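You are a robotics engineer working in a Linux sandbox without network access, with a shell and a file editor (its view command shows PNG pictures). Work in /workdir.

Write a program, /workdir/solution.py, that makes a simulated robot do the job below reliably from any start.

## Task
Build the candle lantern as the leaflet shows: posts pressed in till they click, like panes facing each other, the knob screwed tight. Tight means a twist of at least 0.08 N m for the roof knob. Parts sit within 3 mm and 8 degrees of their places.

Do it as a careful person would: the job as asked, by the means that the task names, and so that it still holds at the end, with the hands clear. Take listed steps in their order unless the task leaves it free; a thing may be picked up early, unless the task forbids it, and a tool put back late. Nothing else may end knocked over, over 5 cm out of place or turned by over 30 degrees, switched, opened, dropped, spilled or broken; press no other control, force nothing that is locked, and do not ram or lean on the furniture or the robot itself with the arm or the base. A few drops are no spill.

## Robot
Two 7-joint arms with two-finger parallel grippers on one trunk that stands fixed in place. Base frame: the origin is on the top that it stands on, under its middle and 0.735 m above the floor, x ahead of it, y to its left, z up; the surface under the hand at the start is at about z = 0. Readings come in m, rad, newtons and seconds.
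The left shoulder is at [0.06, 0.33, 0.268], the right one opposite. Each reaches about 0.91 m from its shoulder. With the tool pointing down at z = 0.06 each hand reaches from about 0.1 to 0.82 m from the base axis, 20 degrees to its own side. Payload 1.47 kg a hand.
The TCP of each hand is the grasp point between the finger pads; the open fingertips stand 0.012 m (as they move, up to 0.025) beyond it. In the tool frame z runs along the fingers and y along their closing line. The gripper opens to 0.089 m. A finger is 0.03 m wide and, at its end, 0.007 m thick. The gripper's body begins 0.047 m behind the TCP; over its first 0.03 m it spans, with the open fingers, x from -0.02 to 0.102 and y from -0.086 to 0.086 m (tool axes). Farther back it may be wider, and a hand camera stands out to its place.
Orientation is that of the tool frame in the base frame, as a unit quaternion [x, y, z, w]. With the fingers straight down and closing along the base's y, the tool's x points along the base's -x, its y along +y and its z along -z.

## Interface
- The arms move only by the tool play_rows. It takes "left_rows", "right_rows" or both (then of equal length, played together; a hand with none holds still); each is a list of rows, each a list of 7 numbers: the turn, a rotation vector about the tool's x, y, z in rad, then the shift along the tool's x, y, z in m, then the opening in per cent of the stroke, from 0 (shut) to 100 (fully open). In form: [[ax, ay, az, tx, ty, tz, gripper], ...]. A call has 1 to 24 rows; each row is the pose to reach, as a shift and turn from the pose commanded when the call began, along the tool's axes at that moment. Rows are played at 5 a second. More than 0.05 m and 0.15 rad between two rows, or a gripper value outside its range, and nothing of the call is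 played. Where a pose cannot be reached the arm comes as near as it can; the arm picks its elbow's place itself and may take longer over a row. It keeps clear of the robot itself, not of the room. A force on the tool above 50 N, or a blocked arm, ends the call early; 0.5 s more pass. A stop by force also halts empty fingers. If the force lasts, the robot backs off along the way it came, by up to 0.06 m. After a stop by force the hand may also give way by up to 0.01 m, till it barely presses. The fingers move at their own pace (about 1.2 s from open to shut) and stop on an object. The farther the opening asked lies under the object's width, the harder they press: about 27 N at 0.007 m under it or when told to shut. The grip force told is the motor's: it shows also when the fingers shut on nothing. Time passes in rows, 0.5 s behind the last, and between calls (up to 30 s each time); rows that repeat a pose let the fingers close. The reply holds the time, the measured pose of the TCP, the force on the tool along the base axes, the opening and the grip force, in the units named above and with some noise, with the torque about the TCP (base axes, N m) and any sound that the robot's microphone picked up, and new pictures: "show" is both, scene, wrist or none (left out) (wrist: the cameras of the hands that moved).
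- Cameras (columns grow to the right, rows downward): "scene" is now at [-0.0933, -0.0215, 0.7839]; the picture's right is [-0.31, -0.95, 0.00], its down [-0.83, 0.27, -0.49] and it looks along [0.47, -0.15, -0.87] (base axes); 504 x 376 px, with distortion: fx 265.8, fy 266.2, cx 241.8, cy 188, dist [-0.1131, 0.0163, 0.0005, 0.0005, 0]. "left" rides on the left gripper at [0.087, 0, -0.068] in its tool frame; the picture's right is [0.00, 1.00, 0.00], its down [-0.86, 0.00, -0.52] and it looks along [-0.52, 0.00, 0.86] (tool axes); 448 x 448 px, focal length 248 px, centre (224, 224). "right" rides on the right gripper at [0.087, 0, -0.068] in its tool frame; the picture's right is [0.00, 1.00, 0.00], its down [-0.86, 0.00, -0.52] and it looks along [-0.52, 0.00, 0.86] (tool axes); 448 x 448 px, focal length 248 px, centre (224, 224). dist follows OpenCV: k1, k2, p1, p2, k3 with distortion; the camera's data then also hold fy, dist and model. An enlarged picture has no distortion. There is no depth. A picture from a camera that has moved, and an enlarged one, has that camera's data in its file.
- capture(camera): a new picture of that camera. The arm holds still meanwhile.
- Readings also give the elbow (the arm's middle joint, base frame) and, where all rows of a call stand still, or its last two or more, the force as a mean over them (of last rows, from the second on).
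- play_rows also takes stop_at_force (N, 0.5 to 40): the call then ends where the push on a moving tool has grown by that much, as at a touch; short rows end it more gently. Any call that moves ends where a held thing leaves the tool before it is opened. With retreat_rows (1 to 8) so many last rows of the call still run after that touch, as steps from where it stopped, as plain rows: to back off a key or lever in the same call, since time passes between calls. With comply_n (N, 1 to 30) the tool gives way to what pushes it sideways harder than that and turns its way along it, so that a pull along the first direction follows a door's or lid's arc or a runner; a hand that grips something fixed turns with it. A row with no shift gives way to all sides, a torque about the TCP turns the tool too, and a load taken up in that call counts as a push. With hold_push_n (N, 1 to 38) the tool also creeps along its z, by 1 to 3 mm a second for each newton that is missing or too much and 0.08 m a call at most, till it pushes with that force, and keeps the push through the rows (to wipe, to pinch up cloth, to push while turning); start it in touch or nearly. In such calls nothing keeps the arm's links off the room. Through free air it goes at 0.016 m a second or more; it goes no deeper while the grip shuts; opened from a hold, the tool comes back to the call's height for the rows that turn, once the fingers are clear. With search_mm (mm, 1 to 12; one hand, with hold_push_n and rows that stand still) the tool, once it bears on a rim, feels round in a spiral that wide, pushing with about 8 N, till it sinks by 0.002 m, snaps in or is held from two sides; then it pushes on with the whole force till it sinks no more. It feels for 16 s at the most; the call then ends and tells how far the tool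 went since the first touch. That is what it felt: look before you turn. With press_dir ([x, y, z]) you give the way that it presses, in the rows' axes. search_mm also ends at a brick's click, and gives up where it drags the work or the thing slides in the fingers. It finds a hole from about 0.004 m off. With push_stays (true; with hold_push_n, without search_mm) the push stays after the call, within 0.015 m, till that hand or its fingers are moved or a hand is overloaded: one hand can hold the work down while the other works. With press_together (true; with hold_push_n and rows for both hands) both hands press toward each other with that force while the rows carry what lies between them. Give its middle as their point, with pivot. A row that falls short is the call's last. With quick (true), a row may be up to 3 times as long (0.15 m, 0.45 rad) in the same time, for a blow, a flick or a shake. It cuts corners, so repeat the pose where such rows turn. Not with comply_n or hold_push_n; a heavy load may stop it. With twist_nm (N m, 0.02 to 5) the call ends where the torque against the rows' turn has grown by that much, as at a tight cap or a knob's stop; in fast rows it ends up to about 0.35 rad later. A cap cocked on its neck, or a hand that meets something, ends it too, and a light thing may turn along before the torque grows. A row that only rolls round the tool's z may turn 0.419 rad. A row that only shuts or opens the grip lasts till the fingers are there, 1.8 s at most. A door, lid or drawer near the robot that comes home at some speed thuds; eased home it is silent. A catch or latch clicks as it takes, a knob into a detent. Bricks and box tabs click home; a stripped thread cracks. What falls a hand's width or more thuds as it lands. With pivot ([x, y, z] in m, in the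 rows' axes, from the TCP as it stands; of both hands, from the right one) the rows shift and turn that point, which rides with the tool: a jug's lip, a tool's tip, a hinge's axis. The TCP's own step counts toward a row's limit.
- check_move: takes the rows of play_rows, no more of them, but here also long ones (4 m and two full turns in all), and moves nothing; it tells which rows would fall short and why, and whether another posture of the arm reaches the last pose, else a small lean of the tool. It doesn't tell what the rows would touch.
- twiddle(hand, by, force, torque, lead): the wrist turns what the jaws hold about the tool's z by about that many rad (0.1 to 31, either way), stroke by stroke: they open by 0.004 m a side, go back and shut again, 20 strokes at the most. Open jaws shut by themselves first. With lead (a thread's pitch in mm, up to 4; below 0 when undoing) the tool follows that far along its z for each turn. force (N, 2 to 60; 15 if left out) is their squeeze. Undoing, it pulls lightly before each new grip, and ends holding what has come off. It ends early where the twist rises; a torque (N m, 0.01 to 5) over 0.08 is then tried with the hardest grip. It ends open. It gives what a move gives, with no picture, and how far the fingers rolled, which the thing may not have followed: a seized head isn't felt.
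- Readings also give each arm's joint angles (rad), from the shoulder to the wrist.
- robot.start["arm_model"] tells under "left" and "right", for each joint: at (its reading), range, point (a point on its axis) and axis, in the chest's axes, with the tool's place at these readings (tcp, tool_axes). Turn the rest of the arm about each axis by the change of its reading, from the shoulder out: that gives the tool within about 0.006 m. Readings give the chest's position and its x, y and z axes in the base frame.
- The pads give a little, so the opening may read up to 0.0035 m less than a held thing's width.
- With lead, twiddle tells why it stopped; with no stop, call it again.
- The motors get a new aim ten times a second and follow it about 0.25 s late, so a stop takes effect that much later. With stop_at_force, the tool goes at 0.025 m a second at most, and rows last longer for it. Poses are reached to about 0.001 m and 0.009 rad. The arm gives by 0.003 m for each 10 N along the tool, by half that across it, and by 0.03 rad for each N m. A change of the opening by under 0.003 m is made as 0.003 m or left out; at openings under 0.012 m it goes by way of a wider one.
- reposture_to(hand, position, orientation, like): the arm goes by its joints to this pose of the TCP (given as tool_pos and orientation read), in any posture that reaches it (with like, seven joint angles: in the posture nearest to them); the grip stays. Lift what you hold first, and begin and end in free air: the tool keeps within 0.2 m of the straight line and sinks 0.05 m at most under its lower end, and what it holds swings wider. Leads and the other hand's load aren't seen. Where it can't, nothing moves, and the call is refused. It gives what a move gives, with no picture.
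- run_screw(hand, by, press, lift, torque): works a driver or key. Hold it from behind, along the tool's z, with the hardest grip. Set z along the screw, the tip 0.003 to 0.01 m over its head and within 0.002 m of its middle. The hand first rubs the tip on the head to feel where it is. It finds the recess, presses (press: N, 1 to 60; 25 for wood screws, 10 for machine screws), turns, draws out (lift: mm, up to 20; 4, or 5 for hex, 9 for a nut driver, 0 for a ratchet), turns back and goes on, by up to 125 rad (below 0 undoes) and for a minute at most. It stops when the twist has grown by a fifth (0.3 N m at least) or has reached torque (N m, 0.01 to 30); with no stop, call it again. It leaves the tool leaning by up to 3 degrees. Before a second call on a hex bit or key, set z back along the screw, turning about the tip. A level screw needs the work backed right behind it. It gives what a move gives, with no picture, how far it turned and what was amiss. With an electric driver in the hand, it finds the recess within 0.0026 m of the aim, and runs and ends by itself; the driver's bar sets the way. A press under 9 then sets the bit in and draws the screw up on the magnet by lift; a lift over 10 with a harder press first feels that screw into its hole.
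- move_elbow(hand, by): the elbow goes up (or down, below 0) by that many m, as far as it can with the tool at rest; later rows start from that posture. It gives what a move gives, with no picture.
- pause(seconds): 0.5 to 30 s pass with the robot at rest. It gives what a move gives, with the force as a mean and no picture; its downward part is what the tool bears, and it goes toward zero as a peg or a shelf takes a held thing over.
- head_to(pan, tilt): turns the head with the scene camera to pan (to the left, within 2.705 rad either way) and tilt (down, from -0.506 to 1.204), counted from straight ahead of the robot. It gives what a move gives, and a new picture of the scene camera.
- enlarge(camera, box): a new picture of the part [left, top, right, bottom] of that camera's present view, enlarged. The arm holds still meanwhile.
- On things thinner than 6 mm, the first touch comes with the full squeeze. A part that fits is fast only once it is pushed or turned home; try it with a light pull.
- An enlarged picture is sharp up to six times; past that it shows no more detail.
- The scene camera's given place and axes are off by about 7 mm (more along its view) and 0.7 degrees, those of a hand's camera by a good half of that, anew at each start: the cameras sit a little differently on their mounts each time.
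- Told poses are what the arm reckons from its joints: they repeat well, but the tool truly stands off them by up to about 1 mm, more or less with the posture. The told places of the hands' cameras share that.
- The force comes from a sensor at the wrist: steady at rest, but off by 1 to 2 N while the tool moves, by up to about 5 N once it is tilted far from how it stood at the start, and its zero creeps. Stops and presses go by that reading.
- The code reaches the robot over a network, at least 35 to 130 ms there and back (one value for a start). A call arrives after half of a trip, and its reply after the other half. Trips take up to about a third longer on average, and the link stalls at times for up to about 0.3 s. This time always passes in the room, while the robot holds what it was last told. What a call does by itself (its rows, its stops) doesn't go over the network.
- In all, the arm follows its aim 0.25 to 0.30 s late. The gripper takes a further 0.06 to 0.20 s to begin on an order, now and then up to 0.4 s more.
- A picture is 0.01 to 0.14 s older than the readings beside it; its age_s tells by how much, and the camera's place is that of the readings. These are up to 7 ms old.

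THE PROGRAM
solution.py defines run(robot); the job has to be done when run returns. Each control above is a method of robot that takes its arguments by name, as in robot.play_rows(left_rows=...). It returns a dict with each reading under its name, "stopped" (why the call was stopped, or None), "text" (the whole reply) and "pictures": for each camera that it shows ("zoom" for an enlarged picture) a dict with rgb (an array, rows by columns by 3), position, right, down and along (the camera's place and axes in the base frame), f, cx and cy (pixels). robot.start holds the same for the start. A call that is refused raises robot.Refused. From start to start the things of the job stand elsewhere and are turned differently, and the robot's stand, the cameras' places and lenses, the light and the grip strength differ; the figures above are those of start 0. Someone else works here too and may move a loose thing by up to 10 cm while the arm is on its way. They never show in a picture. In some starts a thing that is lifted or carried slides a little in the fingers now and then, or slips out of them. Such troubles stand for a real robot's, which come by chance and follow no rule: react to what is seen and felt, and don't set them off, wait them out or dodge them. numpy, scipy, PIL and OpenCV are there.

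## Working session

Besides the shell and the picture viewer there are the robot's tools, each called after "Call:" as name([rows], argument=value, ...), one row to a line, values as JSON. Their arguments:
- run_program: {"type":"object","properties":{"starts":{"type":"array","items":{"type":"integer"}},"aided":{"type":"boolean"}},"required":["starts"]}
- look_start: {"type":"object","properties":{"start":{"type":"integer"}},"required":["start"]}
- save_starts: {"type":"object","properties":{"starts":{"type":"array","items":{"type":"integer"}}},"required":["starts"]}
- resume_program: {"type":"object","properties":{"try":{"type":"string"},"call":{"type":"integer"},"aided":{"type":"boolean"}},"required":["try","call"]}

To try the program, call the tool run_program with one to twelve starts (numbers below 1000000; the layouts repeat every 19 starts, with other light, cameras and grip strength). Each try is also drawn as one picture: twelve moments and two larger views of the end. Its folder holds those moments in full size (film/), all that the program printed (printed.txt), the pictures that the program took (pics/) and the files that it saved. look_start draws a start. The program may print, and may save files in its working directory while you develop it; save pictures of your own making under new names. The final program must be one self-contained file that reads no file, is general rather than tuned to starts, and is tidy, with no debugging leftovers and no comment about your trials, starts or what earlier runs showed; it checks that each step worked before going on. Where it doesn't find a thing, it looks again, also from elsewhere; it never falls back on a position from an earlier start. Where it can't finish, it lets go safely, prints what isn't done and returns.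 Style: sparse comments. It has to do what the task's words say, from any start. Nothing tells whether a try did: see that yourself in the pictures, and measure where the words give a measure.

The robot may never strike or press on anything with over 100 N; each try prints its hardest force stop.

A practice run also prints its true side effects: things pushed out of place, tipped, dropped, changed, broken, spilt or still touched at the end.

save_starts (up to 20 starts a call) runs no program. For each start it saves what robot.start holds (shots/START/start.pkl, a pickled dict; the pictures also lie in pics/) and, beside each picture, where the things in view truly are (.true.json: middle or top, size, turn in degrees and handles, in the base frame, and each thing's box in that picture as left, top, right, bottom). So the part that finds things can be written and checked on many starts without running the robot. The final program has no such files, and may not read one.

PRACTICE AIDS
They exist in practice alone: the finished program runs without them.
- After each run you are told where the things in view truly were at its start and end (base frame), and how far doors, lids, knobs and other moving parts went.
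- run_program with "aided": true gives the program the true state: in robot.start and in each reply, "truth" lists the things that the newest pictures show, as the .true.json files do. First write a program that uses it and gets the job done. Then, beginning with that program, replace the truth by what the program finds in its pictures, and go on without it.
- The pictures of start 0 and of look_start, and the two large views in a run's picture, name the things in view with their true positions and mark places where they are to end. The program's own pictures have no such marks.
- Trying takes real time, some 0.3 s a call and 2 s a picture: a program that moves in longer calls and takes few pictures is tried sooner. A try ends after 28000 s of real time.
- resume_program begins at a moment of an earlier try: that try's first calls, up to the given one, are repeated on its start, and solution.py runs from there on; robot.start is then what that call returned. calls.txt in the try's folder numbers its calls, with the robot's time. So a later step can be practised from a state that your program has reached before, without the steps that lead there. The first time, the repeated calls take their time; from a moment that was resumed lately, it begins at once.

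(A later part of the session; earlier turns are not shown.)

View /workdir/v/check_106_110.png

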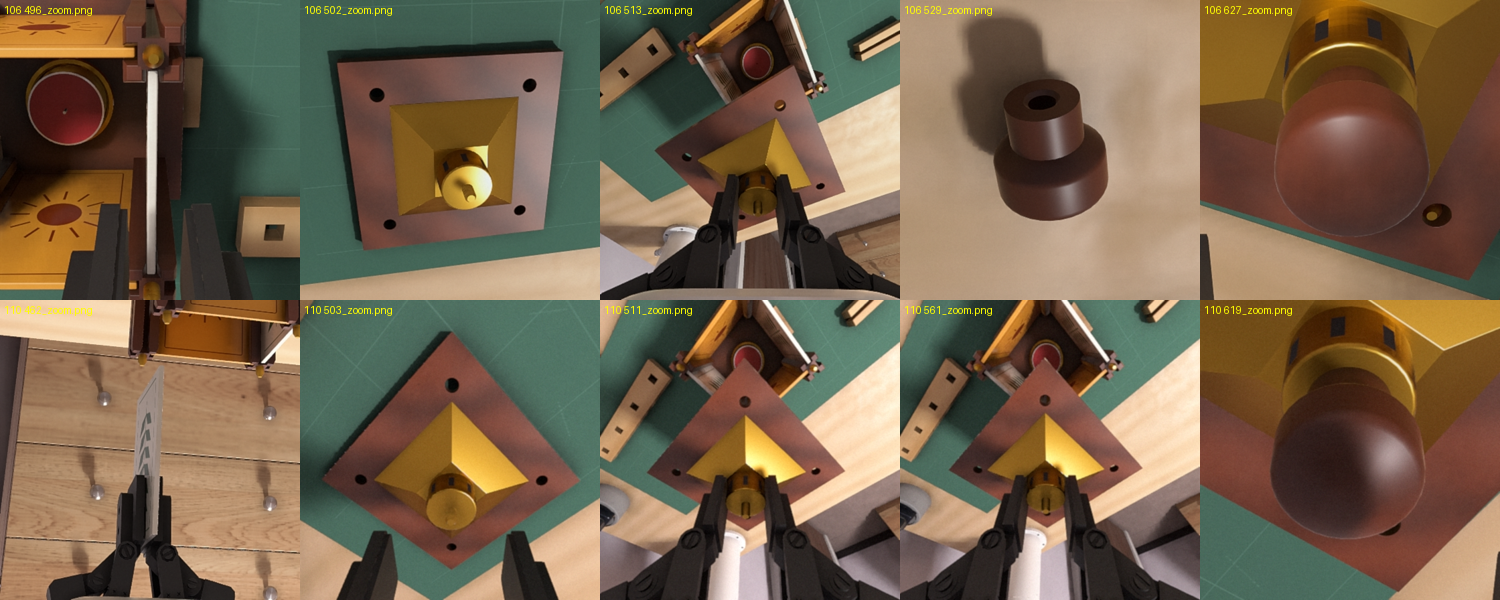

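Call:
run_program(starts=[112,113,114,115,116,117,118,2001,30502,77777,412345,900010])

```text
start 112: the program ran to its end; ended at 985 s after 513 calls; force stops 0; side effects: none; picture: runs/026_start112/film.png
truly, at the start (base frame, m): red candle middle [0.412, 0.137, 0.015], turned -24.0 degrees; orange lantern pane middle [0.62, -0.092, 0.059], turned 0.0 degrees; orange lantern pane middle [0.735, 0.038, 0.059], turned 0.0 degrees; white lantern pane middle [0.735, -0.092, 0.059], turned 0.0 degrees; white lantern pane middle [0.62, 0.038, 0.059], turned 0.0 degrees; lantern roof middle [0.2, -0.08, 0.035], turned 0.0 degrees; lantern post middle [0.16, 0.055, 0.071], turned 0.0 degrees; lantern post middle [0.22, 0.055, 0.071], turned 0.0 degrees; lantern post middle [0.28, 0.055, 0.071], turned 0.0 degrees; lantern post middle [0.34, 0.055, 0.071], turned 0.0 degrees; roof knob middle [0.299, 0.113, 0.025], turned -108.0 degrees; lantern base middle [0.46, -0.03, 0.022], turned 0.0 degrees; green work board middle [0.46, -0.02, 0.014], turned 0.0 degrees
truly, at the end (base frame, m): red candle middle [0.46, -0.03, 0.038], turned -151.0 degrees; orange lantern pane middle [0.461, -0.072, 0.079], turned 0.0 degrees; white lantern pane middle [0.418, -0.03, 0.079], turned 90.0 degrees; white lantern pane middle [0.502, -0.029, 0.079], turned -90.0 degrees; lantern roof middle [0.46, -0.03, 0.155], turned 1.0 degrees; lantern post middle [0.502, -0.072, 0.077], turned 0.0 degrees; lantern post middle [0.418, -0.072, 0.077], turned 0.0 degrees; lantern post middle [0.418, 0.012, 0.077], turned 0.0 degrees; lantern post middle [0.502, 0.012, 0.077], turned 0.0 degrees; roof knob middle [0.46, -0.03, 0.187], turned -137.0 degrees
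The lantern is built.

start 113: the program ran to its end; ended at 1017 s after 548 calls; force stops 0; side effects: none; picture: runs/026_start113/film.png
truly, at the start (base frame, m): red candle middle [0.335, -0.05, 0.018], turned 0.0 degrees; orange lantern pane middle [0.62, -0.092, 0.059], turned 0.0 degrees; orange lantern pane middle [0.735, 0.038, 0.059], turned 0.0 degrees; white lantern pane middle [0.735, -0.092, 0.059], turned 0.0 degrees; white lantern pane middle [0.62, 0.038, 0.059], turned 0.0 degrees; lantern roof middle [0.338, 0.156, 0.033], turned -6.0 degrees; lantern post middle [0.16, 0.055, 0.071], turned 0.0 degrees; lantern post middle [0.22, 0.055, 0.071], turned 0.0 degrees; lantern post middle [0.28, 0.055, 0.071], turned 0.0 degrees; lantern post middle [0.34, 0.055, 0.071], turned 0.0 degrees; roof knob middle [0.325, -0.13, 0.025], turned 0.0 degrees; lantern base middle [0.46, -0.03, 0.022], turned 0.0 degrees; green work board middle [0.46, -0.02, 0.014], turned 0.0 degrees; lantern leaflet middle [0.792, 0.272, 0.133], turned 1.0 degrees
truly, at the end (base frame, m): red candle middle [0.46, -0.029, 0.038], turned -63.0 degrees; orange lantern pane middle [0.459, -0.072, 0.079], turned -1.0 degrees; white lantern pane middle [0.417, -0.03, 0.079], turned -90.0 degrees; lantern roof middle [0.46, -0.03, 0.155], turned 1.0 degrees; lantern post middle [0.502, 0.012, 0.077], turned 0.0 degrees; lantern post middle [0.418, -0.072, 0.077], turned 0.0 degrees; lantern post middle [0.418, 0.012, 0.077], turned 0.0 degrees; lantern post middle [0.502, -0.072, 0.077], turned 0.0 degrees; roof knob middle [0.46, -0.03, 0.187], turned -2.0 degrees
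The lantern is built.

start 114: the program ran to its end; ended at 968 s after 528 calls; force stops 0; side effects: none; picture: runs/026_start114/film.png
truly, at the start (base frame, m): red candle middle [0.385, -0.05, 0.018], turned 0.0 degrees; orange lantern pane middle [0.67, -0.092, 0.059], turned 0.0 degrees; orange lantern pane middle [0.785, 0.038, 0.059], turned 0.0 degrees; white lantern pane middle [0.785, -0.092, 0.059], turned 0.0 degrees; white lantern pane middle [0.67, 0.038, 0.059], turned 0.0 degrees; lantern roof middle [0.25, -0.08, 0.035], turned 0.0 degrees; lantern post middle [0.21, 0.055, 0.071], turned 0.0 degrees; lantern post middle [0.27, 0.055, 0.071], turned 0.0 degrees; lantern post middle [0.33, 0.055, 0.071], turned 0.0 degrees; lantern post middle [0.39, 0.055, 0.071], turned 0.0 degrees; roof knob middle [0.375, -0.13, 0.025], turned 0.0 degrees; lantern base middle [0.51, -0.03, 0.022], turned 0.0 degrees; green work board middle [0.51, -0.02, 0.014], turned 0.0 degrees
truly, at the end (base frame, m): red candle middle [0.509, -0.03, 0.038], turned 7.0 degrees; orange lantern pane middle [0.51, 0.012, 0.079], turned 0.0 degrees; orange lantern pane middle [0.51, -0.072, 0.079], turned 0.0 degrees; white lantern pane middle [0.468, -0.029, 0.079], turned 90.0 degrees; white lantern pane middle [0.552, -0.03, 0.079], turned -90.0 degrees; lantern roof middle [0.509, -0.031, 0.155], turned 1.0 degrees; lantern post middle [0.468, -0.072, 0.077], turned 0.0 degrees; lantern post middle [0.552, 0.012, 0.077], turned 90.0 degrees; lantern post middle [0.468, 0.012, 0.077], turned 90.0 degrees; lantern post middle [0.552, -0.072, 0.077], turned -1.0 degrees; roof knob middle [0.509, -0.031, 0.187], turned 4.0 degrees
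The lantern is built.

start 115: the program ran to its end; ended at 1086 s after 582 calls; force stops 0; side effects: none; picture: runs/026_start115/film.png
truly, at the start (base frame, m): red candle middle [0.207, 0.115, 0.018], turned -81.0 degrees; orange lantern pane middle [0.62, -0.092, 0.059], turned 0.0 degrees; orange lantern pane middle [0.735, 0.038, 0.059], turned 0.0 degrees; white lantern pane middle [0.735, -0.092, 0.059], turned 0.0 degrees; white lantern pane middle [0.62, 0.038, 0.059], turned 0.0 degrees; lantern roof middle [0.2, -0.08, 0.035], turned 0.0 degrees; lantern post middle [0.16, 0.055, 0.071], turned 0.0 degrees; lantern post middle [0.22, 0.055, 0.071], turned 0.0 degrees; lantern post middle [0.28, 0.055, 0.071], turned 0.0 degrees; lantern post middle [0.34, 0.055, 0.071], turned 0.0 degrees; roof knob middle [0.359, 0.186, 0.016], turned -4.0 degrees; lantern base middle [0.46, -0.03, 0.022], turned 0.0 degrees; green work board middle [0.46, -0.02, 0.014], turned 0.0 degrees
truly, at the end (base frame, m): red candle middle [0.46, -0.03, 0.038], turned -110.0 degrees; orange lantern pane middle [0.46, -0.072, 0.079], turned 0.0 degrees; orange lantern pane middle [0.461, 0.012, 0.079], turned 0.0 degrees; white lantern pane middle [0.502, -0.03, 0.079], turned -90.0 degrees; white lantern pane middle [0.418, -0.03, 0.079], turned 90.0 degrees; lantern roof middle [0.46, -0.03, 0.155], turned 1.0 degrees; lantern post middle [0.418, 0.012, 0.077], turned 0.0 degrees; lantern post middle [0.502, -0.072, 0.077], turned 90.0 degrees; lantern post middle [0.502, 0.012, 0.077], turned 0.0 degrees; lantern post middle [0.418, -0.072, 0.077], turned 0.0 degrees; roof knob middle [0.46, -0.03, 0.187], turned -29.0 degrees
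Trying again: the post slipped out.
The lantern is built.

start 116: the program ran to its end; ended at 1463 s after 780 calls; force stops 0; side effects: none; picture: runs/026_start116/film.png
truly, at the start (base frame, m): red candle middle [0.414, 0.107, 0.018], turned 86.0 degrees; orange lantern pane middle [0.62, -0.092, 0.059], turned 0.0 degrees; orange lantern pane middle [0.735, 0.038, 0.059], turned 0.0 degrees; white lantern pane middle [0.735, -0.092, 0.059], turned 0.0 degrees; white lantern pane middle [0.62, 0.038, 0.059], turned 0.0 degrees; lantern roof middle [0.2, -0.08, 0.035], turned 0.0 degrees; lantern post middle [0.16, 0.055, 0.071], turned 0.0 degrees; lantern post middle [0.22, 0.055, 0.071], turned 0.0 degrees; lantern post middle [0.28, 0.055, 0.071], turned 0.0 degrees; lantern post middle [0.34, 0.055, 0.071], turned 0.0 degrees; roof knob middle [0.368, 0.222, 0.016], turned -75.0 degrees; lantern base middle [0.46, -0.03, 0.022], turned 0.0 degrees; green work board middle [0.46, -0.02, 0.014], turned 0.0 degrees
truly, at the end (base frame, m): red candle middle [0.459, -0.03, 0.038], turned 69.0 degrees; orange lantern pane middle [0.459, -0.072, 0.079], turned 0.0 degrees; orange lantern pane middle [0.609, 0.12, 0.011], turned 2.0 degrees; white lantern pane middle [0.735, -0.092, 0.059], turned 0.0 degrees; white lantern pane middle [0.62, 0.038, 0.059], turned 0.0 degrees; lantern roof middle [0.2, -0.08, 0.035], turned 0.0 degrees; lantern post middle [0.502, 0.012, 0.077], turned 90.0 degrees; lantern post middle [0.418, 0.012, 0.077], turned 90.0 degrees; lantern post middle [0.418, -0.072, 0.077], turned 0.0 degrees; lantern post middle [0.502, -0.072, 0.077], turned 0.0 degrees; roof knob middle [0.368, 0.222,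 0.016], turned -75.0 degrees
Trying again: the orange pane slipped out.
Trying again: the other hand cannot take the orange pane over.
Trying again: the orange pane slipped out.
Trying again: the other hand cannot take the orange pane over.
Trying again: the other hand cannot take the orange pane over.
Trying again: the other hand cannot take the orange pane over.
Trying again: the other hand cannot take the orange pane over.
Trying again: the orange pane is not where it was.
Trying again: no hand can get at the orange pane.
Trying again: no hand can get at the orange pane.
Trying again: no hand can get at the orange pane.
Trying again: no hand can get at the orange pane.
Stopped: the orange pane could not be fitted.
Not done: orange pane, white pane, white pane, roof, knob.

start 117: the program ran to its end; ended at 1013 s after 533 calls; force stops 0; side effects: none; picture: runs/026_start117/film.png
truly, at the start (base frame, m): red candle middle [0.229, 0.196, 0.009], turned -53.0 degrees; orange lantern pane middle [0.62, -0.092, 0.059], turned 0.0 degrees; orange lantern pane middle [0.735, 0.038, 0.059], turned 0.0 degrees; white lantern pane middle [0.735, -0.092, 0.059], turned 0.0 degrees; white lantern pane middle [0.62, 0.038, 0.059], turned 0.0 degrees; lantern roof middle [0.2, -0.08, 0.035], turned 0.0 degrees; lantern post middle [0.16, 0.055, 0.071], turned 0.0 degrees; lantern post middle [0.22, 0.055, 0.071], turned 0.0 degrees; lantern post middle [0.28, 0.055, 0.071], turned 0.0 degrees; lantern post middle [0.34, 0.055, 0.071], turned 0.0 degrees; roof knob middle [0.325, -0.13, 0.025], turned 0.0 degrees; lantern base middle [0.46, -0.03, 0.022], turned 0.0 degrees; green work board middle [0.46, -0.02, 0.014], turned 0.0 degrees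; lantern leaflet middle [0.818, 0.253, 0.133], turned 1.0 degrees
truly, at the end (base frame, m): red candle middle [0.461, -0.031, 0.038], turned -86.0 degrees; orange lantern pane middle [0.46, 0.011, 0.079], turned 0.0 degrees; orange lantern pane middle [0.46, -0.072, 0.079], turned 0.0 degrees; white lantern pane middle [0.418, -0.031, 0.079], turned -90.0 degrees; white lantern pane middle [0.502, -0.03, 0.079], turned -90.0 degrees; lantern roof middle [0.461, -0.031, 0.155], turned 1.0 degrees; lantern post middle [0.418, -0.072, 0.077], turned -91.0 degrees; lantern post middle [0.419, 0.012, 0.077], turned 0.0 degrees; lantern post middle [0.503, 0.012, 0.077], turned 0.0 degrees; lantern post middle [0.502, -0.072, 0.077], turned 0.0 degrees; roof knob middle [0.461, -0.031, 0.187], turned 9.0 degrees
The lantern is built.

start 118: the program ran to its end; ended at 994 s after 527 calls; force stops 0; side effects: none; picture: runs/026_start118/film.png
truly, at the start (base frame, m): red candle middle [0.179, 0.125, 0.018], turned 57.0 degrees; orange lantern pane middle [0.62, -0.092, 0.059], turned 0.0 degrees; orange lantern pane middle [0.735, 0.038, 0.059], turned 0.0 degrees; white lantern pane middle [0.735, -0.092, 0.059], turned 0.0 degrees; white lantern pane middle [0.62, 0.038, 0.059], turned 0.0 degrees; lantern roof middle [0.2, -0.08, 0.035], turned 0.0 degrees; lantern post middle [0.16, 0.055, 0.071], turned 0.0 degrees; lantern post middle [0.22, 0.055, 0.071], turned 0.0 degrees; lantern post middle [0.28, 0.055, 0.071], turned 0.0 degrees; lantern post middle [0.34, 0.055, 0.071], turned 0.0 degrees; roof knob middle [0.325, -0.13, 0.025], turned 0.0 degrees; lantern base middle [0.46, -0.03, 0.022], turned 0.0 degrees;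 green work board middle [0.46, -0.02, 0.014], turned 0.0 degrees
truly, at the end (base frame, m): red candle middle [0.46, -0.031, 0.038], turned -90.0 degrees; orange lantern pane middle [0.46, 0.011, 0.079], turned 0.0 degrees; orange lantern pane middle [0.46, -0.073, 0.079], turned 0.0 degrees; white lantern pane middle [0.418, -0.031, 0.079], turned -90.0 degrees; white lantern pane middle [0.502, -0.03, 0.079], turned -90.0 degrees; lantern roof middle [0.46, -0.03, 0.155], turned 1.0 degrees; lantern post middle [0.418, -0.072, 0.077], turned -90.0 degrees; lantern post middle [0.502, -0.072, 0.077], turned -90.0 degrees; lantern post middle [0.502, 0.012, 0.077], turned 0.0 degrees; lantern post middle [0.418, 0.012, 0.077], turned 0.0 degrees; roof knob middle [0.46, -0.03, 0.187], turned 4.0 degrees
The lantern is built.

start 2001: the program ran to its end; ended at 946 s after 514 calls; force stops 0; side effects: none; picture: runs/026_start2001/film.png
truly, at the start (base frame, m): red candle middle [0.418, 0.247, 0.009], turned 97.0 degrees; orange lantern pane middle [0.62, -0.092, 0.059], turned 0.0 degrees; orange lantern pane middle [0.735, 0.038, 0.059], turned 0.0 degrees; white lantern pane middle [0.735, -0.092, 0.059], turned 0.0 degrees; white lantern pane middle [0.62, 0.038, 0.059], turned 0.0 degrees; lantern roof middle [0.2, -0.08, 0.035], turned 0.0 degrees; lantern post middle [0.16, 0.055, 0.071], turned 0.0 degrees; lantern post middle [0.22, 0.055, 0.071], turned 0.0 degrees; lantern post middle [0.28, 0.055, 0.071], turned 0.0 degrees; lantern post middle [0.34, 0.055, 0.071], turned 0.0 degrees; roof knob middle [0.325, -0.13, 0.025], turned 0.0 degrees; lantern base middle [0.46, -0.03, 0.022], turned 0.0 degrees; green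 work board middle [0.46, -0.02, 0.014], turned 0.0 degrees
truly, at the end (base frame, m): red candle middle [0.459, -0.029, 0.038], turned 67.0 degrees; orange lantern pane middle [0.46, -0.072, 0.079], turned 0.0 degrees; white lantern pane middle [0.418, -0.03, 0.079], turned -90.0 degrees; white lantern pane middle [0.502, -0.03, 0.079], turned -90.0 degrees; lantern roof middle [0.46, -0.03, 0.155], turned 1.0 degrees; lantern post middle [0.418, 0.012, 0.077], turned -1.0 degrees; lantern post middle [0.418, -0.072, 0.077], turned 0.0 degrees; lantern post middle [0.502, 0.012, 0.077], turned 0.0 degrees; lantern post middle [0.502, -0.072, 0.077], turned 0.0 degrees; roof knob middle [0.46, -0.03, 0.187], turned 11.0 degrees
The lantern is built.

start 30502: the program ran to its end; ended at 978 s after 516 calls; force stops 0; side effects: none; picture: runs/026_start30502/film.png
truly, at the start (base frame, m): red candle middle [0.257, 0.142, 0.014], turned -175.0 degrees; orange lantern pane middle [0.62, -0.092, 0.059], turned 0.0 degrees; orange lantern pane middle [0.735, 0.038, 0.059], turned 0.0 degrees; white lantern pane middle [0.735, -0.092, 0.059], turned 0.0 degrees; white lantern pane middle [0.62, 0.038, 0.059], turned 0.0 degrees; lantern roof middle [0.2, -0.08, 0.035], turned 0.0 degrees; lantern post middle [0.16, 0.055, 0.071], turned 0.0 degrees; lantern post middle [0.22, 0.055, 0.071], turned 0.0 degrees; lantern post middle [0.28, 0.055, 0.071], turned 0.0 degrees; lantern post middle [0.34, 0.055, 0.071], turned 0.0 degrees; roof knob middle [0.325, -0.13, 0.025], turned 0.0 degrees; lantern base middle [0.46, -0.03, 0.022], turned 0.0 degrees; green work board middle [0.46, -0.02, 0.014], turned 0.0 degrees; lantern leaflet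 middle [0.758, 0.26, 0.133], turned 4.0 degrees
truly, at the end (base frame, m): red candle middle [0.46, -0.03, 0.038], turned 112.0 degrees; orange lantern pane middle [0.46, 0.011, 0.079], turned 0.0 degrees; orange lantern pane middle [0.46, -0.072, 0.079], turned 0.0 degrees; white lantern pane middle [0.417, -0.03, 0.079], turned 90.0 degrees; white lantern pane middle [0.502, -0.031, 0.079], turned 90.0 degrees; lantern roof middle [0.46, -0.03, 0.155], turned 1.0 degrees; lantern post middle [0.502, -0.072, 0.077], turned -91.0 degrees; lantern post middle [0.418, 0.012, 0.077], turned 0.0 degrees; lantern post middle [0.502, 0.012, 0.077], turned -90.0 degrees; lantern post middle [0.418, -0.072, 0.077], turned 0.0 degrees; roof knob middle [0.46, -0.03, 0.187], turned -11.0 degrees
The lantern is built.

start 77777: the program ran to its end; ended at 1065 s after 606 calls; force stops 0; side effects: none; picture: runs/026_start77777/film.png
truly, at the start (base frame, m): red candle middle [0.152, 0.22, 0.009], turned -38.0 degrees; orange lantern pane middle [0.62, -0.092, 0.059], turned 0.0 degrees; orange lantern pane middle [0.735, 0.038, 0.059], turned 0.0 degrees; white lantern pane middle [0.735, -0.092, 0.059], turned 0.0 degrees; white lantern pane middle [0.62, 0.038, 0.059], turned 0.0 degrees; lantern roof middle [0.2, -0.08, 0.035], turned 0.0 degrees; lantern post middle [0.16, 0.055, 0.071], turned 0.0 degrees; lantern post middle [0.22, 0.055, 0.071], turned 0.0 degrees; lantern post middle [0.28, 0.055, 0.071], turned 0.0 degrees; lantern post middle [0.34, 0.055, 0.071], turned 0.0 degrees; roof knob middle [0.325, -0.13, 0.025], turned 0.0 degrees; lantern base middle [0.46, -0.03, 0.022], turned 0.0 degrees; green work board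 middle [0.46, -0.02, 0.014], turned 0.0 degrees; lantern leaflet middle [0.763, 0.275, 0.133], turned 2.0 degrees
truly, at the end (base frame, m): red candle middle [0.459, -0.03, 0.038], turned -62.0 degrees; orange lantern pane middle [0.46, 0.012, 0.079], turned 0.0 degrees; orange lantern pane middle [0.46, -0.073, 0.079], turned 0.0 degrees; white lantern pane middle [0.417, -0.03, 0.079], turned 90.0 degrees; white lantern pane middle [0.502, -0.03, 0.079], turned 90.0 degrees; lantern roof middle [0.46, -0.03, 0.155], turned 0.0 degrees; lantern post middle [0.418, -0.072, 0.077], turned -90.0 degrees; lantern post middle [0.502, 0.012, 0.077], turned 0.0 degrees; lantern post middle [0.418, 0.012, 0.077], turned 0.0 degrees; lantern post middle [0.502, -0.072, 0.077], turned 0.0 degrees; roof knob middle [0.46, -0.03, 0.187], turned 21.0 degrees
Trying again: the roof slipped out.
The lantern is built.

start 412345: the program ran to its end; ended at 1001 s after 527 calls; force stops 0; side effects: none; picture: runs/026_start412345/film.png
truly, at the start (base frame, m): red candle middle [0.257, 0.142, 0.014], turned -175.0 degrees; orange lantern pane middle [0.62, -0.092, 0.059], turned 0.0 degrees; orange lantern pane middle [0.735, 0.038, 0.059], turned 0.0 degrees; white lantern pane middle [0.735, -0.092, 0.059], turned 0.0 degrees; white lantern pane middle [0.62, 0.038, 0.059], turned 0.0 degrees; lantern roof middle [0.2, -0.08, 0.035], turned 0.0 degrees; lantern post middle [0.16, 0.055, 0.071], turned 0.0 degrees; lantern post middle [0.22, 0.055, 0.071], turned 0.0 degrees; lantern post middle [0.28, 0.055, 0.071], turned 0.0 degrees; lantern post middle [0.34, 0.055, 0.071], turned 0.0 degrees; roof knob middle [0.325, -0.13, 0.025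], turned 0.0 degrees; lantern base middle [0.46, -0.03, 0.022], turned 0.0 degrees; green work board middle [0.46, -0.02, 0.014], turned 0.0 degrees
truly, at the end (base frame, m): red candle middle [0.46, -0.03, 0.038], turned 116.0 degrees; orange lantern pane middle [0.46, 0.012, 0.079], turned 0.0 degrees; orange lantern pane middle [0.46, -0.072, 0.079], turned 0.0 degrees; white lantern pane middle [0.418, -0.03, 0.079], turned 90.0 degrees; white lantern pane middle [0.501, -0.03, 0.079], turned 90.0 degrees; lantern roof middle [0.46, -0.03, 0.155], turned 1.0 degrees; lantern post middle [0.418, -0.072, 0.077], turned -90.0 degrees; lantern post middle [0.502, -0.072, 0.077], turned -90.0 degrees; lantern post middle [0.502, 0.012, 0.077], turned 0.0 degrees; lantern post middle [0.418, 0.012, 0.077], turned 0.0 degrees; roof knob middle [0.46, -0.03, 0.187], turned 4.0 degrees
The lantern is built.

start 900010: the program ran to its end; ended at 1114 s after 586 calls; force stops 0; side effects: none; picture: runs/026_start900010/film.png
truly, at the start (base frame, m): red candle middle [0.335, -0.05, 0.018], turned 0.0 degrees; orange lantern pane middle [0.62, -0.092, 0.059], turned 0.0 degrees; orange lantern pane middle [0.735, 0.038, 0.059], turned 0.0 degrees; white lantern pane middle [0.735, -0.092, 0.059], turned 0.0 degrees; white lantern pane middle [0.62, 0.038, 0.059], turned 0.0 degrees; lantern roof middle [0.338, 0.156, 0.033], turned -6.0 degrees; lantern post middle [0.16, 0.055, 0.071], turned 0.0 degrees; lantern post middle [0.22, 0.055, 0.071], turned 0.0 degrees; lantern post middle [0.28, 0.055, 0.071], turned 0.0 degrees; lantern post middle [0.34, 0.055, 0.071], turned 0.0 degrees; roof knob middle [0.325, -0.13, 0.025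], turned 0.0 degrees; lantern base middle [0.46, -0.03, 0.022], turned 0.0 degrees; green work board middle [0.46, -0.02, 0.014], turned 0.0 degrees; lantern leaflet middle [0.792, 0.272, 0.133], turned 1.0 degrees
truly, at the end (base frame, m): orange lantern pane middle [0.46, 0.011, 0.079], turned 0.0 degrees; orange lantern pane middle [0.459, -0.072, 0.079], turned 0.0 degrees; white lantern pane middle [0.418, -0.03, 0.079], turned -90.0 degrees; white lantern pane middle [0.502, -0.03, 0.079], turned -90.0 degrees; lantern roof middle [0.459, -0.029, 0.155], turned -90.0 degrees; lantern post middle [0.502, -0.072, 0.077], turned -90.0 degrees; lantern post middle [0.502, 0.012, 0.077], turned -90.0 degrees; lantern post middle [0.418, 0.012, 0.077], turned 0.0 degrees; lantern post middle [0.418, -0.072, 0.077], turned 0.0 degrees; roof knob middle [0.459, -0.029, 0.187], turned 25.0 degrees
Trying again: the roof slipped out.
Trying again: the roof is not where it was.
The lantern is built.
```

```bash
cd /workdir && cp solution.py dev/final_026.py && rm -rf dev/src_026 && cp -r src dev/src_026 && ls runs/026_start116/pics/*.png | xargs -n1 basename | tr '\n' ' ' | sed 's/.png//g'; echo; cat dev/layer.py; cat dev/res.py; cat dev/lg.sh; cat dev/mont.py; cat dev/ed.py
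```

```text
000_left 000_right 000_scene 009_left 015_left 019_left 027_right 031_right 037_right 041_zoom 045_zoom 048_zoom 052_zoom 056_zoom 065_zoom 068_zoom 072_zoom 075_zoom 079_zoom 083_zoom 088_zoom 091_zoom 100_zoom 111_zoom 115_zoom 119_zoom 122_zoom 131_zoom 132_zoom 133_zoom 156_zoom 159_zoom 163_zoom 166_zoom 175_zoom 176_zoom 177_zoom 201_zoom 204_zoom 207_zoom 211_zoom 218_zoom 219_zoom 220_zoom 245_zoom 248_zoom 251_zoom 254_zoom 263_zoom 264_zoom 265_zoom 288_zoom 291_zoom 296_zoom 299_zoom 307_zoom 308_zoom 309_zoom 340_zoom 343_zoom 347_zoom 351_zoom 361_left 364_left 368_left 374_right 377_right 383_right 386_zoom 389_zoom 392_zoom 398_zoom 405_zoom 417_zoom 418_zoom 419_zoom 425_zoom 426_zoom 427_zoom 447_zoom 450_zoom 454_zoom 464_left 467_left 470_left 477_right 482_right 485_right 488_zoom 493_zoom 496_zoom 503_zoom 508_zoom 520_zoom 521_zoom 522_zoom 527_zoom 528_zoom 529_zoom 548_zoom 551_zoom 555_zoom 565_zoom 566_zoom 567_zoom 572_zoom 573_zoom 574_zoom 593_zoom 596_zoom 603_zoom 613_zoom 614_zoom 615_zoom 620_zoom 621_zoom 622_zoom 645_left 648_left 651_left 657_right 663_right 666_right 670_zoom 673_zoom 680_zoom 685_zoom 688_zoom 699_zoom 700_zoom 701_zoom 706_zoom 707_zoom 708_zoom 727_zoom 731_zoom 739_zoom 747_zoom 751_zoom 756_zoom 760_zoom 764_zoom 768_zoom 771_left 774_left 777_left 784_right 789_right 792_right 795_zoom 801_zoom 805_zoom 810_zoom 814_zoom 818_zoom 823_zoom 827_zoom 830_zoom 836_zoom 


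# ---- DEV LAYER
import pickle as _pickle, time as _time
np.set_printoptions(precision=3, suppress=True, linewidth=200)
_B = {}
def watch(builder): _B['b'] = builder; _B['n'] = 0; _B['log'] = open('log.txt', 'w'); _B['t0'] = _time.time(); _B['hook'](builder) if 'hook' in _B else None
def _now(): return max(float(h.reply['time']) for h in _B['b'].hands) if 'b' in _B else 0
def show(T): return 'p %s rv %s' % (np.round(T[:3, 3] * 1000, 1), np.round(np.degrees(rotvec(T[:3, :3])), 1))
def debug(*a, level=1):
    if a[0] is None: return
    if 'log' in _B: print('%4d %4d' % (_now(), _time.time() - _B['t0']), *a, file=_B['log'], flush=True)
    elif level <= _B.get('level', 1): print(*a)
_NAMES = {'candle': 'red candle', 'orange pane': 'orange lantern pane', 'white pane': 'white lantern pane', 'roof': 'lantern roof', 'post': 'lantern post', 'knob': 'roof knob', 'base': 'lantern base'}
def versus(thing):
    if 'b' not in _B: return ''
    r = max((h.reply for h in _B['b'].hands), key=lambda r: r['time']); T = r.get('truth') or []
    T = T['things'] if isinstance(T, dict) else T
    c = [t for t in T if t['name'] == _NAMES.get(thing.name)]
    if not c: return ''
    t = min(c, key=lambda t: norm(np.array(t['centre']) - thing.middle))
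    return 'TRUE off %s tilt %s' % (np.round((thing.middle - t['centre']) * 1000, 1), t['tilt'])
def sketch(tag, views, items, others):
    if 'b' not in _B or len(views) > 4: return
    ims = []
    for v in views:
        im = (255 * (v.rgb / 255.) ** 0.7).astype(np.uint8).copy()
        for (shape, T), col in zip(items, ((0, 255, 255), (255, 0, 255))):
            if T is None: continue
            for u in v.project(carry(T, shape.at[visible_edges(v, shape, T, v.camera, list(others) + [i for i in items if i[0] is not shape and i[1] is not None])])):
                cv2.circle(im, tuple(np.round(u * 8).astype(int)), 6, col, -1, cv2.LINE_AA, 3)
        ims.append(im)
    _B['n'] += 1; name = 'k%03d_%s' % (_B['n'], tag.replace(' ', '_'))
    cv2.imwrite(name + '.jpg', np.hstack(ims)[..., ::-1])
    sc = _B['b'].scene
    _pickle.dump(dict(views=[dict(rgb=v.rgb, told=v.told, mount=v.mount.copy(), cast=v.cast.copy(), f=v.f, centre=v.centre, tool=v.covers[0][1], covers=len(v.covers), width=[h.width for h in _B['b'].hands if h.mount is v.mount][0]) for v in views],
                      poses=[T for _, T in items], scene=[(t.pose, t.lost, getattr(t, 'seat', None)) for t in [sc.board, sc.leaflet, sc.base, *sc.parts]],
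                      hands=[{k: x for k, x in h.reply.items() if k != 'pictures'} for h in _B['b'].hands]), open(name + '.pkl', 'wb'))
    debug('      sketch', name)
"""res.py RUN SKETCH: writes dev/hook_resume.py, which restores the scene as it was at that sketch"""
import sys,base64,zlib
from data import *
run_,k=sys.argv[1:3]; n=int(run_.split('start')[1])
S=pickle.load(open(f'/workdir/shots/{n}/start.pkl','rb'))
for p in S['pictures'].values(): p['rgb']=np.zeros_like(p['rgb'])
cal={}
for f in sorted(glob.glob(f'/workdir/runs/{run_}/k*.pkl')):
    d=pickle.load(open(f,'rb'))
    for v in d['views']:
        for side,h in zip(('left','right'),d['hands']):
            if norm(toolpose(h,side)[:3,3]-v['tool'][:3,3])<6e-3: cal.setdefault(side,(v['mount'],v['cast'],v['tool'][:3,3]-toolpose(h,side)[:3,3]))
print({k:v[2] for k,v in cal.items()})
st=dict(start=S,cal=cal,first=kload(run_+'/k001')[1]['scene'],scene=kload(run_+'/'+k)[1]['scene'])
open('/workdir/dev/hook_resume.py','w').write('''
import base64,zlib
_S=_pickle.loads(zlib.decompress(base64.b64decode(%r)))
_run=run
class _Proxy:
    def __init__(s,r): s.r=r; s.start=_S['start']
    def __getattr__(s,n): return getattr(s.r,n)
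def run(robot):
    def hook(b):
        sc=b.scene; L=[sc.board,sc.leaflet,sc.base,*sc.parts]
        for t,(p,lost,seat) in zip(L,_S['first']): t.pose,t.lost=p,lost
        sc.note_holders()
        for t,(p,lost,seat) in zip(L,_S['scene']):
            t.pose,t.lost=p,lost
            if t in sc.parts: t.seat=seat; t.fastened|=seat is not None
        for h in b.hands:
            h.reply={**h.reply,**robot.start}; h.mount[:],h.cast[:],h.offset=_S['cal'][h.side]
        b.unseen=[]; b.survey=lambda:None; attempt=b.attempt
        b.attempt=lambda part: attempt(part) if part.seat is None else None
    _B['hook']=hook
    _run(_Proxy(robot))
''' % base64.b64encode(zlib.compress(pickle.dumps(st))))
#!/bin/bash
# short log view
for r in "$@"; do echo "=== $r"; grep -a "TROUBLE\|BLOCKED\|STAGE\|twiddled" /workdir/runs/$r/log.txt | sed -e 's/  */ /g' | cut -c1-190; tail -1 /workdir/runs/$r/log.txt | cut -c1-10; tail -2 /workdir/runs/$r/printed.txt | cut -c1-200; done
import sys
from PIL import Image, ImageDraw
out=sys.argv[1]; cols=int(sys.argv[2]); sz=int(sys.argv[3]); fs=sys.argv[4:]
rows=(len(fs)+cols-1)//cols
W=Image.new('RGB',(cols*sz,rows*sz))
for i,f in enumerate(fs):
    im=Image.open(f).convert('RGB'); k=sz/max(im.size); im=im.resize((int(im.width*k),int(im.height*k)),Image.LANCZOS)
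    ImageDraw.Draw(im).text((3,3),'/'.join(f.split('/')[-2:]),fill=(255,255,0))
    W.paste(im,((i%cols)*sz,(i//cols)*sz))
W.save(out)
def sub(f,a,b,n=1):
    f='/workdir/src/'+f; s=open(f).read(); assert s.count(a)>=1,(f,a); open(f,'w').write(s.replace(a,b) if n==0 else s.replace(a,b,n))
def span(f,a,b,new):
    f='/workdir/src/'+f; s=open(f).read(); i=s.index(a); j=s.index(b,i) if b else len(s); open(f,'w').write(s[:i]+new+s[j:])
```

View /workdir/runs/026_start116/film.png

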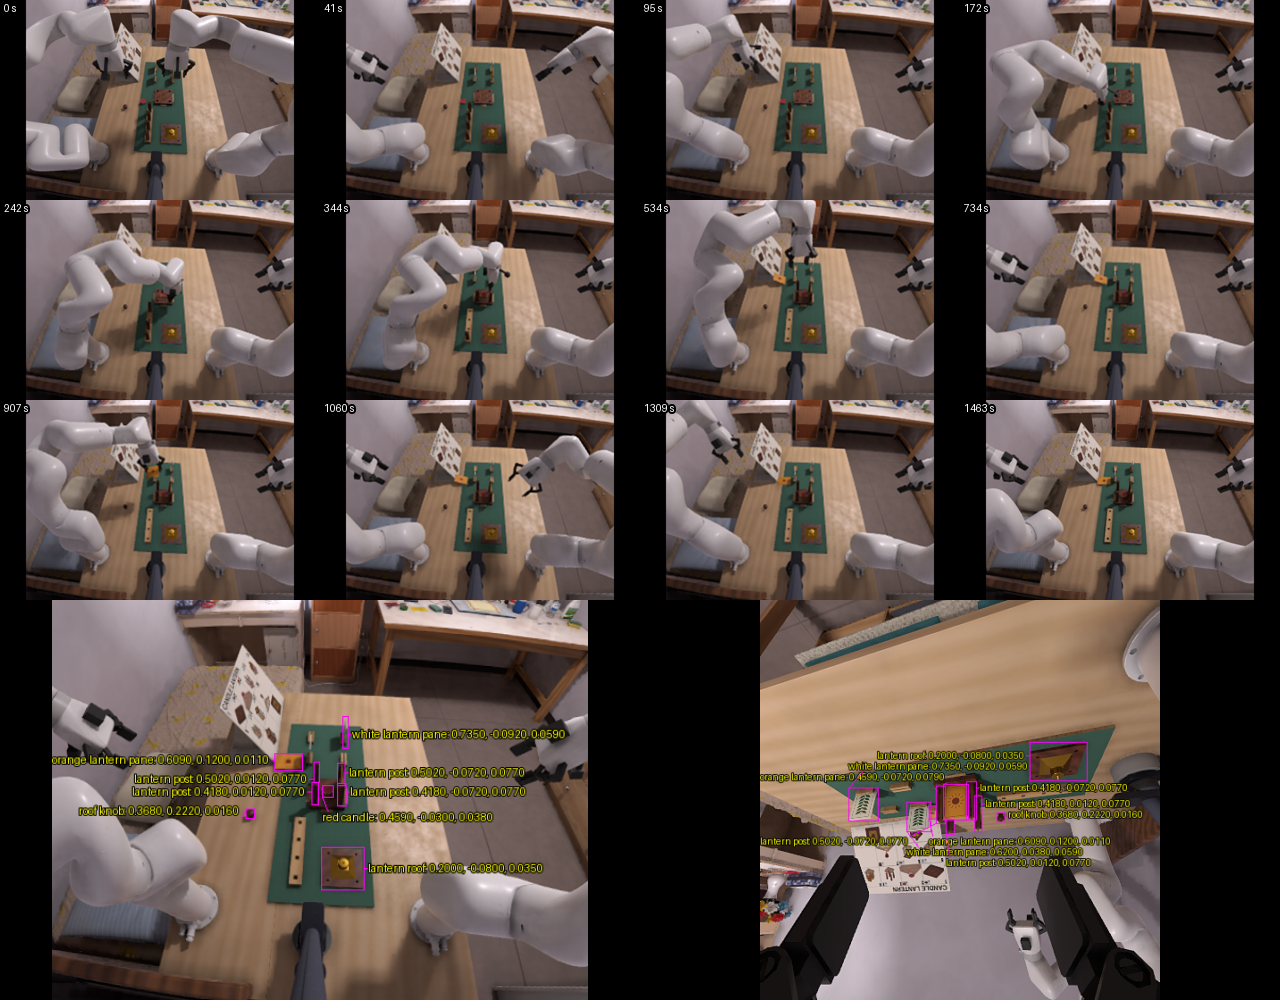

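```bash
cd /workdir && P=runs/026_start116/pics; python3 dev/mont.py v/m116.png 5 300 $P/{392,398,405,417,419,508,520,522,555,565,567,613,615,739,836}_zoom.png; cat dev/data.py dev/dv.py | cut -c1-260
```

```text
from dv import *
RUNS={13:'011_start13',**{n:'012_start%d'%n for n in (0,7,8,11,15,18,1,17)}}
def truth(n):
    out={}
    for cam in ('scene','left','right'):
        for t in __import__('json').load(open(f'/workdir/shots/{n%19}/pics/000_{cam}.true.json'))['things']: out[(t['name'],tuple(np.round(t['centre'],2)))]=t
    return list(out.values())
def views(n,kind,M):
    return [load(f'{RUNS[n]}/{h}_{kind}{k}',M[h],h) for h in M for k in range(3 if kind=='s' else 5)]
def calibrate0(V,B,M):
    for sg,r in (([.004]*3+[.01]+[.005]*3+[.008]*3,4),([.001]*3+[.003]+[.001]*3+[.002]*3,3)):
        x,s=fit_edges(V,BASE,lambda x,v:(nudged(B,np.r_[x[:3],0,0,x[3]]),v.camera@pose(x[4:7],turn(x[7:]))),sg,rounds=r)
        B=nudged(B,np.r_[x[:3],0,0,x[3]]); M[:]=M@pose(x[4:7],turn(x[7:]))
    return B,s
if __name__=='__main__':
    cal={}
    for n in RUNS:
        M={h:np.eye(4) for h in ('left','right')}
        for h in M:
            t=time.time(); B,s=calibrate0(views(n,'c',{h:M[h]}),flat([0.46+0.05*(n==0)+0.003,-0.034,0.009]),M[h]); print(n,h,show(B),show(M[h]),round(s,2),round(time.time()-t,1))
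        cal[n]=M
    pickle.dump(cal,open('cal.pkl','wb'))
    save([v.rgb for v in views(13,'s',M)+views(17,'s',M)],cols=4)
SHEET=[(x,y+dy,z+dz) for x in (-210,210) for y,z in ((-96.5,5),(51,264)) for dy,dz in ((0,0),(1.8,-0.9))]
def world(n):
    out=[]
    for t in truth(n):
        nm=t['name']; c=np.array(t['centre']); yaw=np.radians(t['yaw'])
        sh={'red candle':CANDLE,'orange lantern pane':ORANGE_PANE,'white lantern pane':WHITE_PANE,'lantern roof':ROOF,'lantern post':POST,'roof knob':KNOB,'lantern base':BASE}.get(nm)
        if sh is None: continue
        out.append((nm,sh,flat(c-[0,0,t['size'][2]/2],yaw),t['tilt']))
    return out
def balanced(n,M):
    S,C=[],[]
    for h in M:
        s=views(n,'s',{h:M[h]}); c=views(n,'c',{h:M[h]}); cast=colour_cast(s)
        for v in s+c: v.cast=cast
        S+=s; C+=c
    return S,C
def classes(v,others=()):
    cols=dict(green=(0,90,0),yellow=(255,220,0),red=(255,0,0),brown=(255,0,255),white=(120,200,255))
    im=sum(v.colours[k][...,None]*np.array(c) for k,c in cols.items())
    return (np.clip(im,0,255)*(0.35+0.65*v.uncovered(others))[...,None]).astype(np.uint8)

class FakeRobot:
    class Refused(Exception): pass
    def __init__(s,n): s.start=pickle.load(open(f'/workdir/shots/{n%19}/start.pkl','rb'))
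def surveyed(n):
    f=f'/workdir/dev/sv{n}.pkl'; b=Builder(FakeRobot(n)); sc=b.scene
    L=[sc.board,sc.leaflet,sc.roof,sc.base,*sc.posts,*sc.panes,sc.candle,sc.knob]
    if not os.path.exists(f):
        S,C=balanced(n,pickle.load(open('/workdir/dev/cal2.pkl','rb'))[n])
        for t in L: sc.find(t,S)
        pickle.dump([t.pose for t in L],open(f,'wb'))
    for t,p in zip(L,pickle.load(open(f,'rb'))): t.pose,t.lost=p,p is None
    sc.note_holders(); return b
def restored(pattern,n):
    """a Builder with the scene as it was at a sketch"""
    V,d=kload(pattern); b=Builder(FakeRobot(n)); sc=b.scene
    first=kload(pattern.split('/')[0]+'/k001')[1]
    L=[sc.board,sc.leaflet,sc.base,*sc.parts]
    for t,(p,lost,seat) in zip(L,first['scene']): t.pose,t.lost=p,lost
    sc.note_holders()
    for t,(p,lost,seat) in zip(L,d['scene']):
        t.pose,t.lost=p,lost
        if t in sc.parts: t.seat=seat; t.fastened|=seat is not None
    for h,r in zip(b.hands,d['hands']): h.reply=r
    b.unseen=[]
    return b,V,d
def why(b,part,tools,widths,top=4):
  sc=b.scene
  for h in b.hands:
    j,s=h.chain.solve(tools); r=room_for_arm(h,tools,j,widths,sc.obstacles(part)); o=np.argsort(-np.where(np.isfinite(s),r,-1))[:top]
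    print(h.side,'reachable',np.isfinite(s).sum(),'of',len(s),'best room',(r[o]*1000).round(1),'strain',s[o].round(2),'tool z',tools[o[0],:3,2].round(2),'x',tools[o[0],:3,0].round(2))
    for th in sc.obstacles(part):
        r=room_for_arm(h,tools[o],j[o],widths,[th])
        if r.min()<0.004: print('     ',th.name,(r*1000).round(1))
"""dev helpers: load the sources and pictures, draw overlays"""
import glob, pickle, os, time
exec(''.join(open(f).read() for f in sorted(glob.glob('/workdir/src/[a-z]_*.py'))+['/workdir/dev/layer.py']))
np.set_printoptions(precision=4, suppress=True, linewidth=170)
def toolpose(r,h): return pose(r[h+'_tool_pos'], Rotation.from_quat(r[h+'_orientation']).as_matrix())
def load(f, mount=None, h='right'):
    P, r = pickle.load(open('/workdir/runs/'+f+'.pkl' if not f.startswith('/') else f,'rb'))
    g = None
    v = View(P, np.eye(4) if mount is None else mount, np.zeros(3), [(gripper(r[h+'_width']),toolpose(r,h))] if h!='scene' else []); v.r=r
    return v
def overlay(v, items, others=(), k=2, gamma=0.65, col=(0,255,255)):
    im = cv2.resize((255*(v.rgb/255.)**gamma).astype(np.uint8), None, fx=k, fy=k, interpolation=cv2.INTER_CUBIC).copy()
    for shape,T in items:
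        idx = visible_edges(v, shape, T, v.camera, others)
        for u in v.project(carry(T, shape.at[idx])):
            cv2.circle(im, tuple(np.round(((u+.5)*k-.5)*8).astype(int)), 8, col, -1, cv2.LINE_AA, 3)
    return im
def save(ims, name='a', cols=2):
    H=max(i.shape[0] for i in ims); W=max(i.shape[1] for i in ims); rows=(len(ims)+cols-1)//cols
    o=np.zeros((rows*H,cols*W,3),np.uint8)
    for n,i in enumerate(ims): o[n//cols*H:n//cols*H+i.shape[0], n%cols*W:n%cols*W+i.shape[1]]=i
    cv2.imwrite(f'/workdir/v/{name}.png', o[...,::-1])
def show(T): return 'p %s rv %s' % (np.round(T[:3,3]*1000,2), np.round(np.degrees(rotvec(T[:3,:3])),2))
def kload(pattern):
    f=sorted(glob.glob('/workdir/runs/'+pattern+'*.pkl'))[0]; d=pickle.load(open(f,'rb')); V=[]
    for v in d['views']:
        T=v['told']; V.append(View(dict(rgb=v['rgb'],position=T[:3,3],right=T[:3,0],down=T[:3,1],along=T[:3,2],f=v['f'],cx=v['centre'][0]+.5,cy=v['centre'][1]+.5),v['mount'],v['cast'],[(gripper(v['width']),v['tool'])]))
    return V,d
```

View /workdir/v/m116.png

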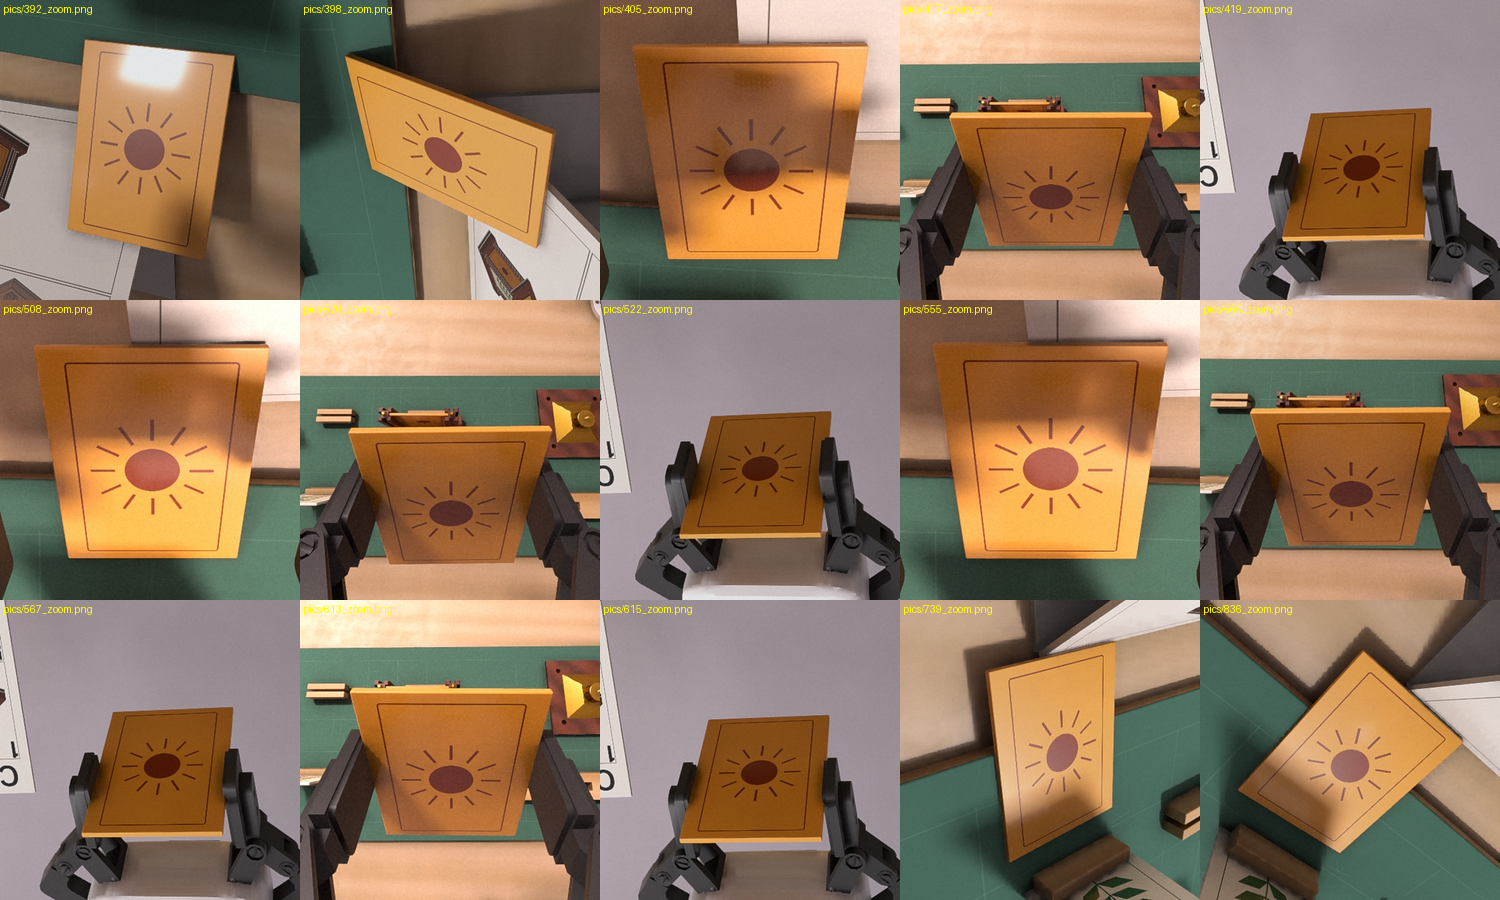

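Call:
save_starts(starts=[116])

```text
shots/116: start.pkl, pics/000_scene.true.json, pics/000_right.true.json, pics/000_left.true.json
```

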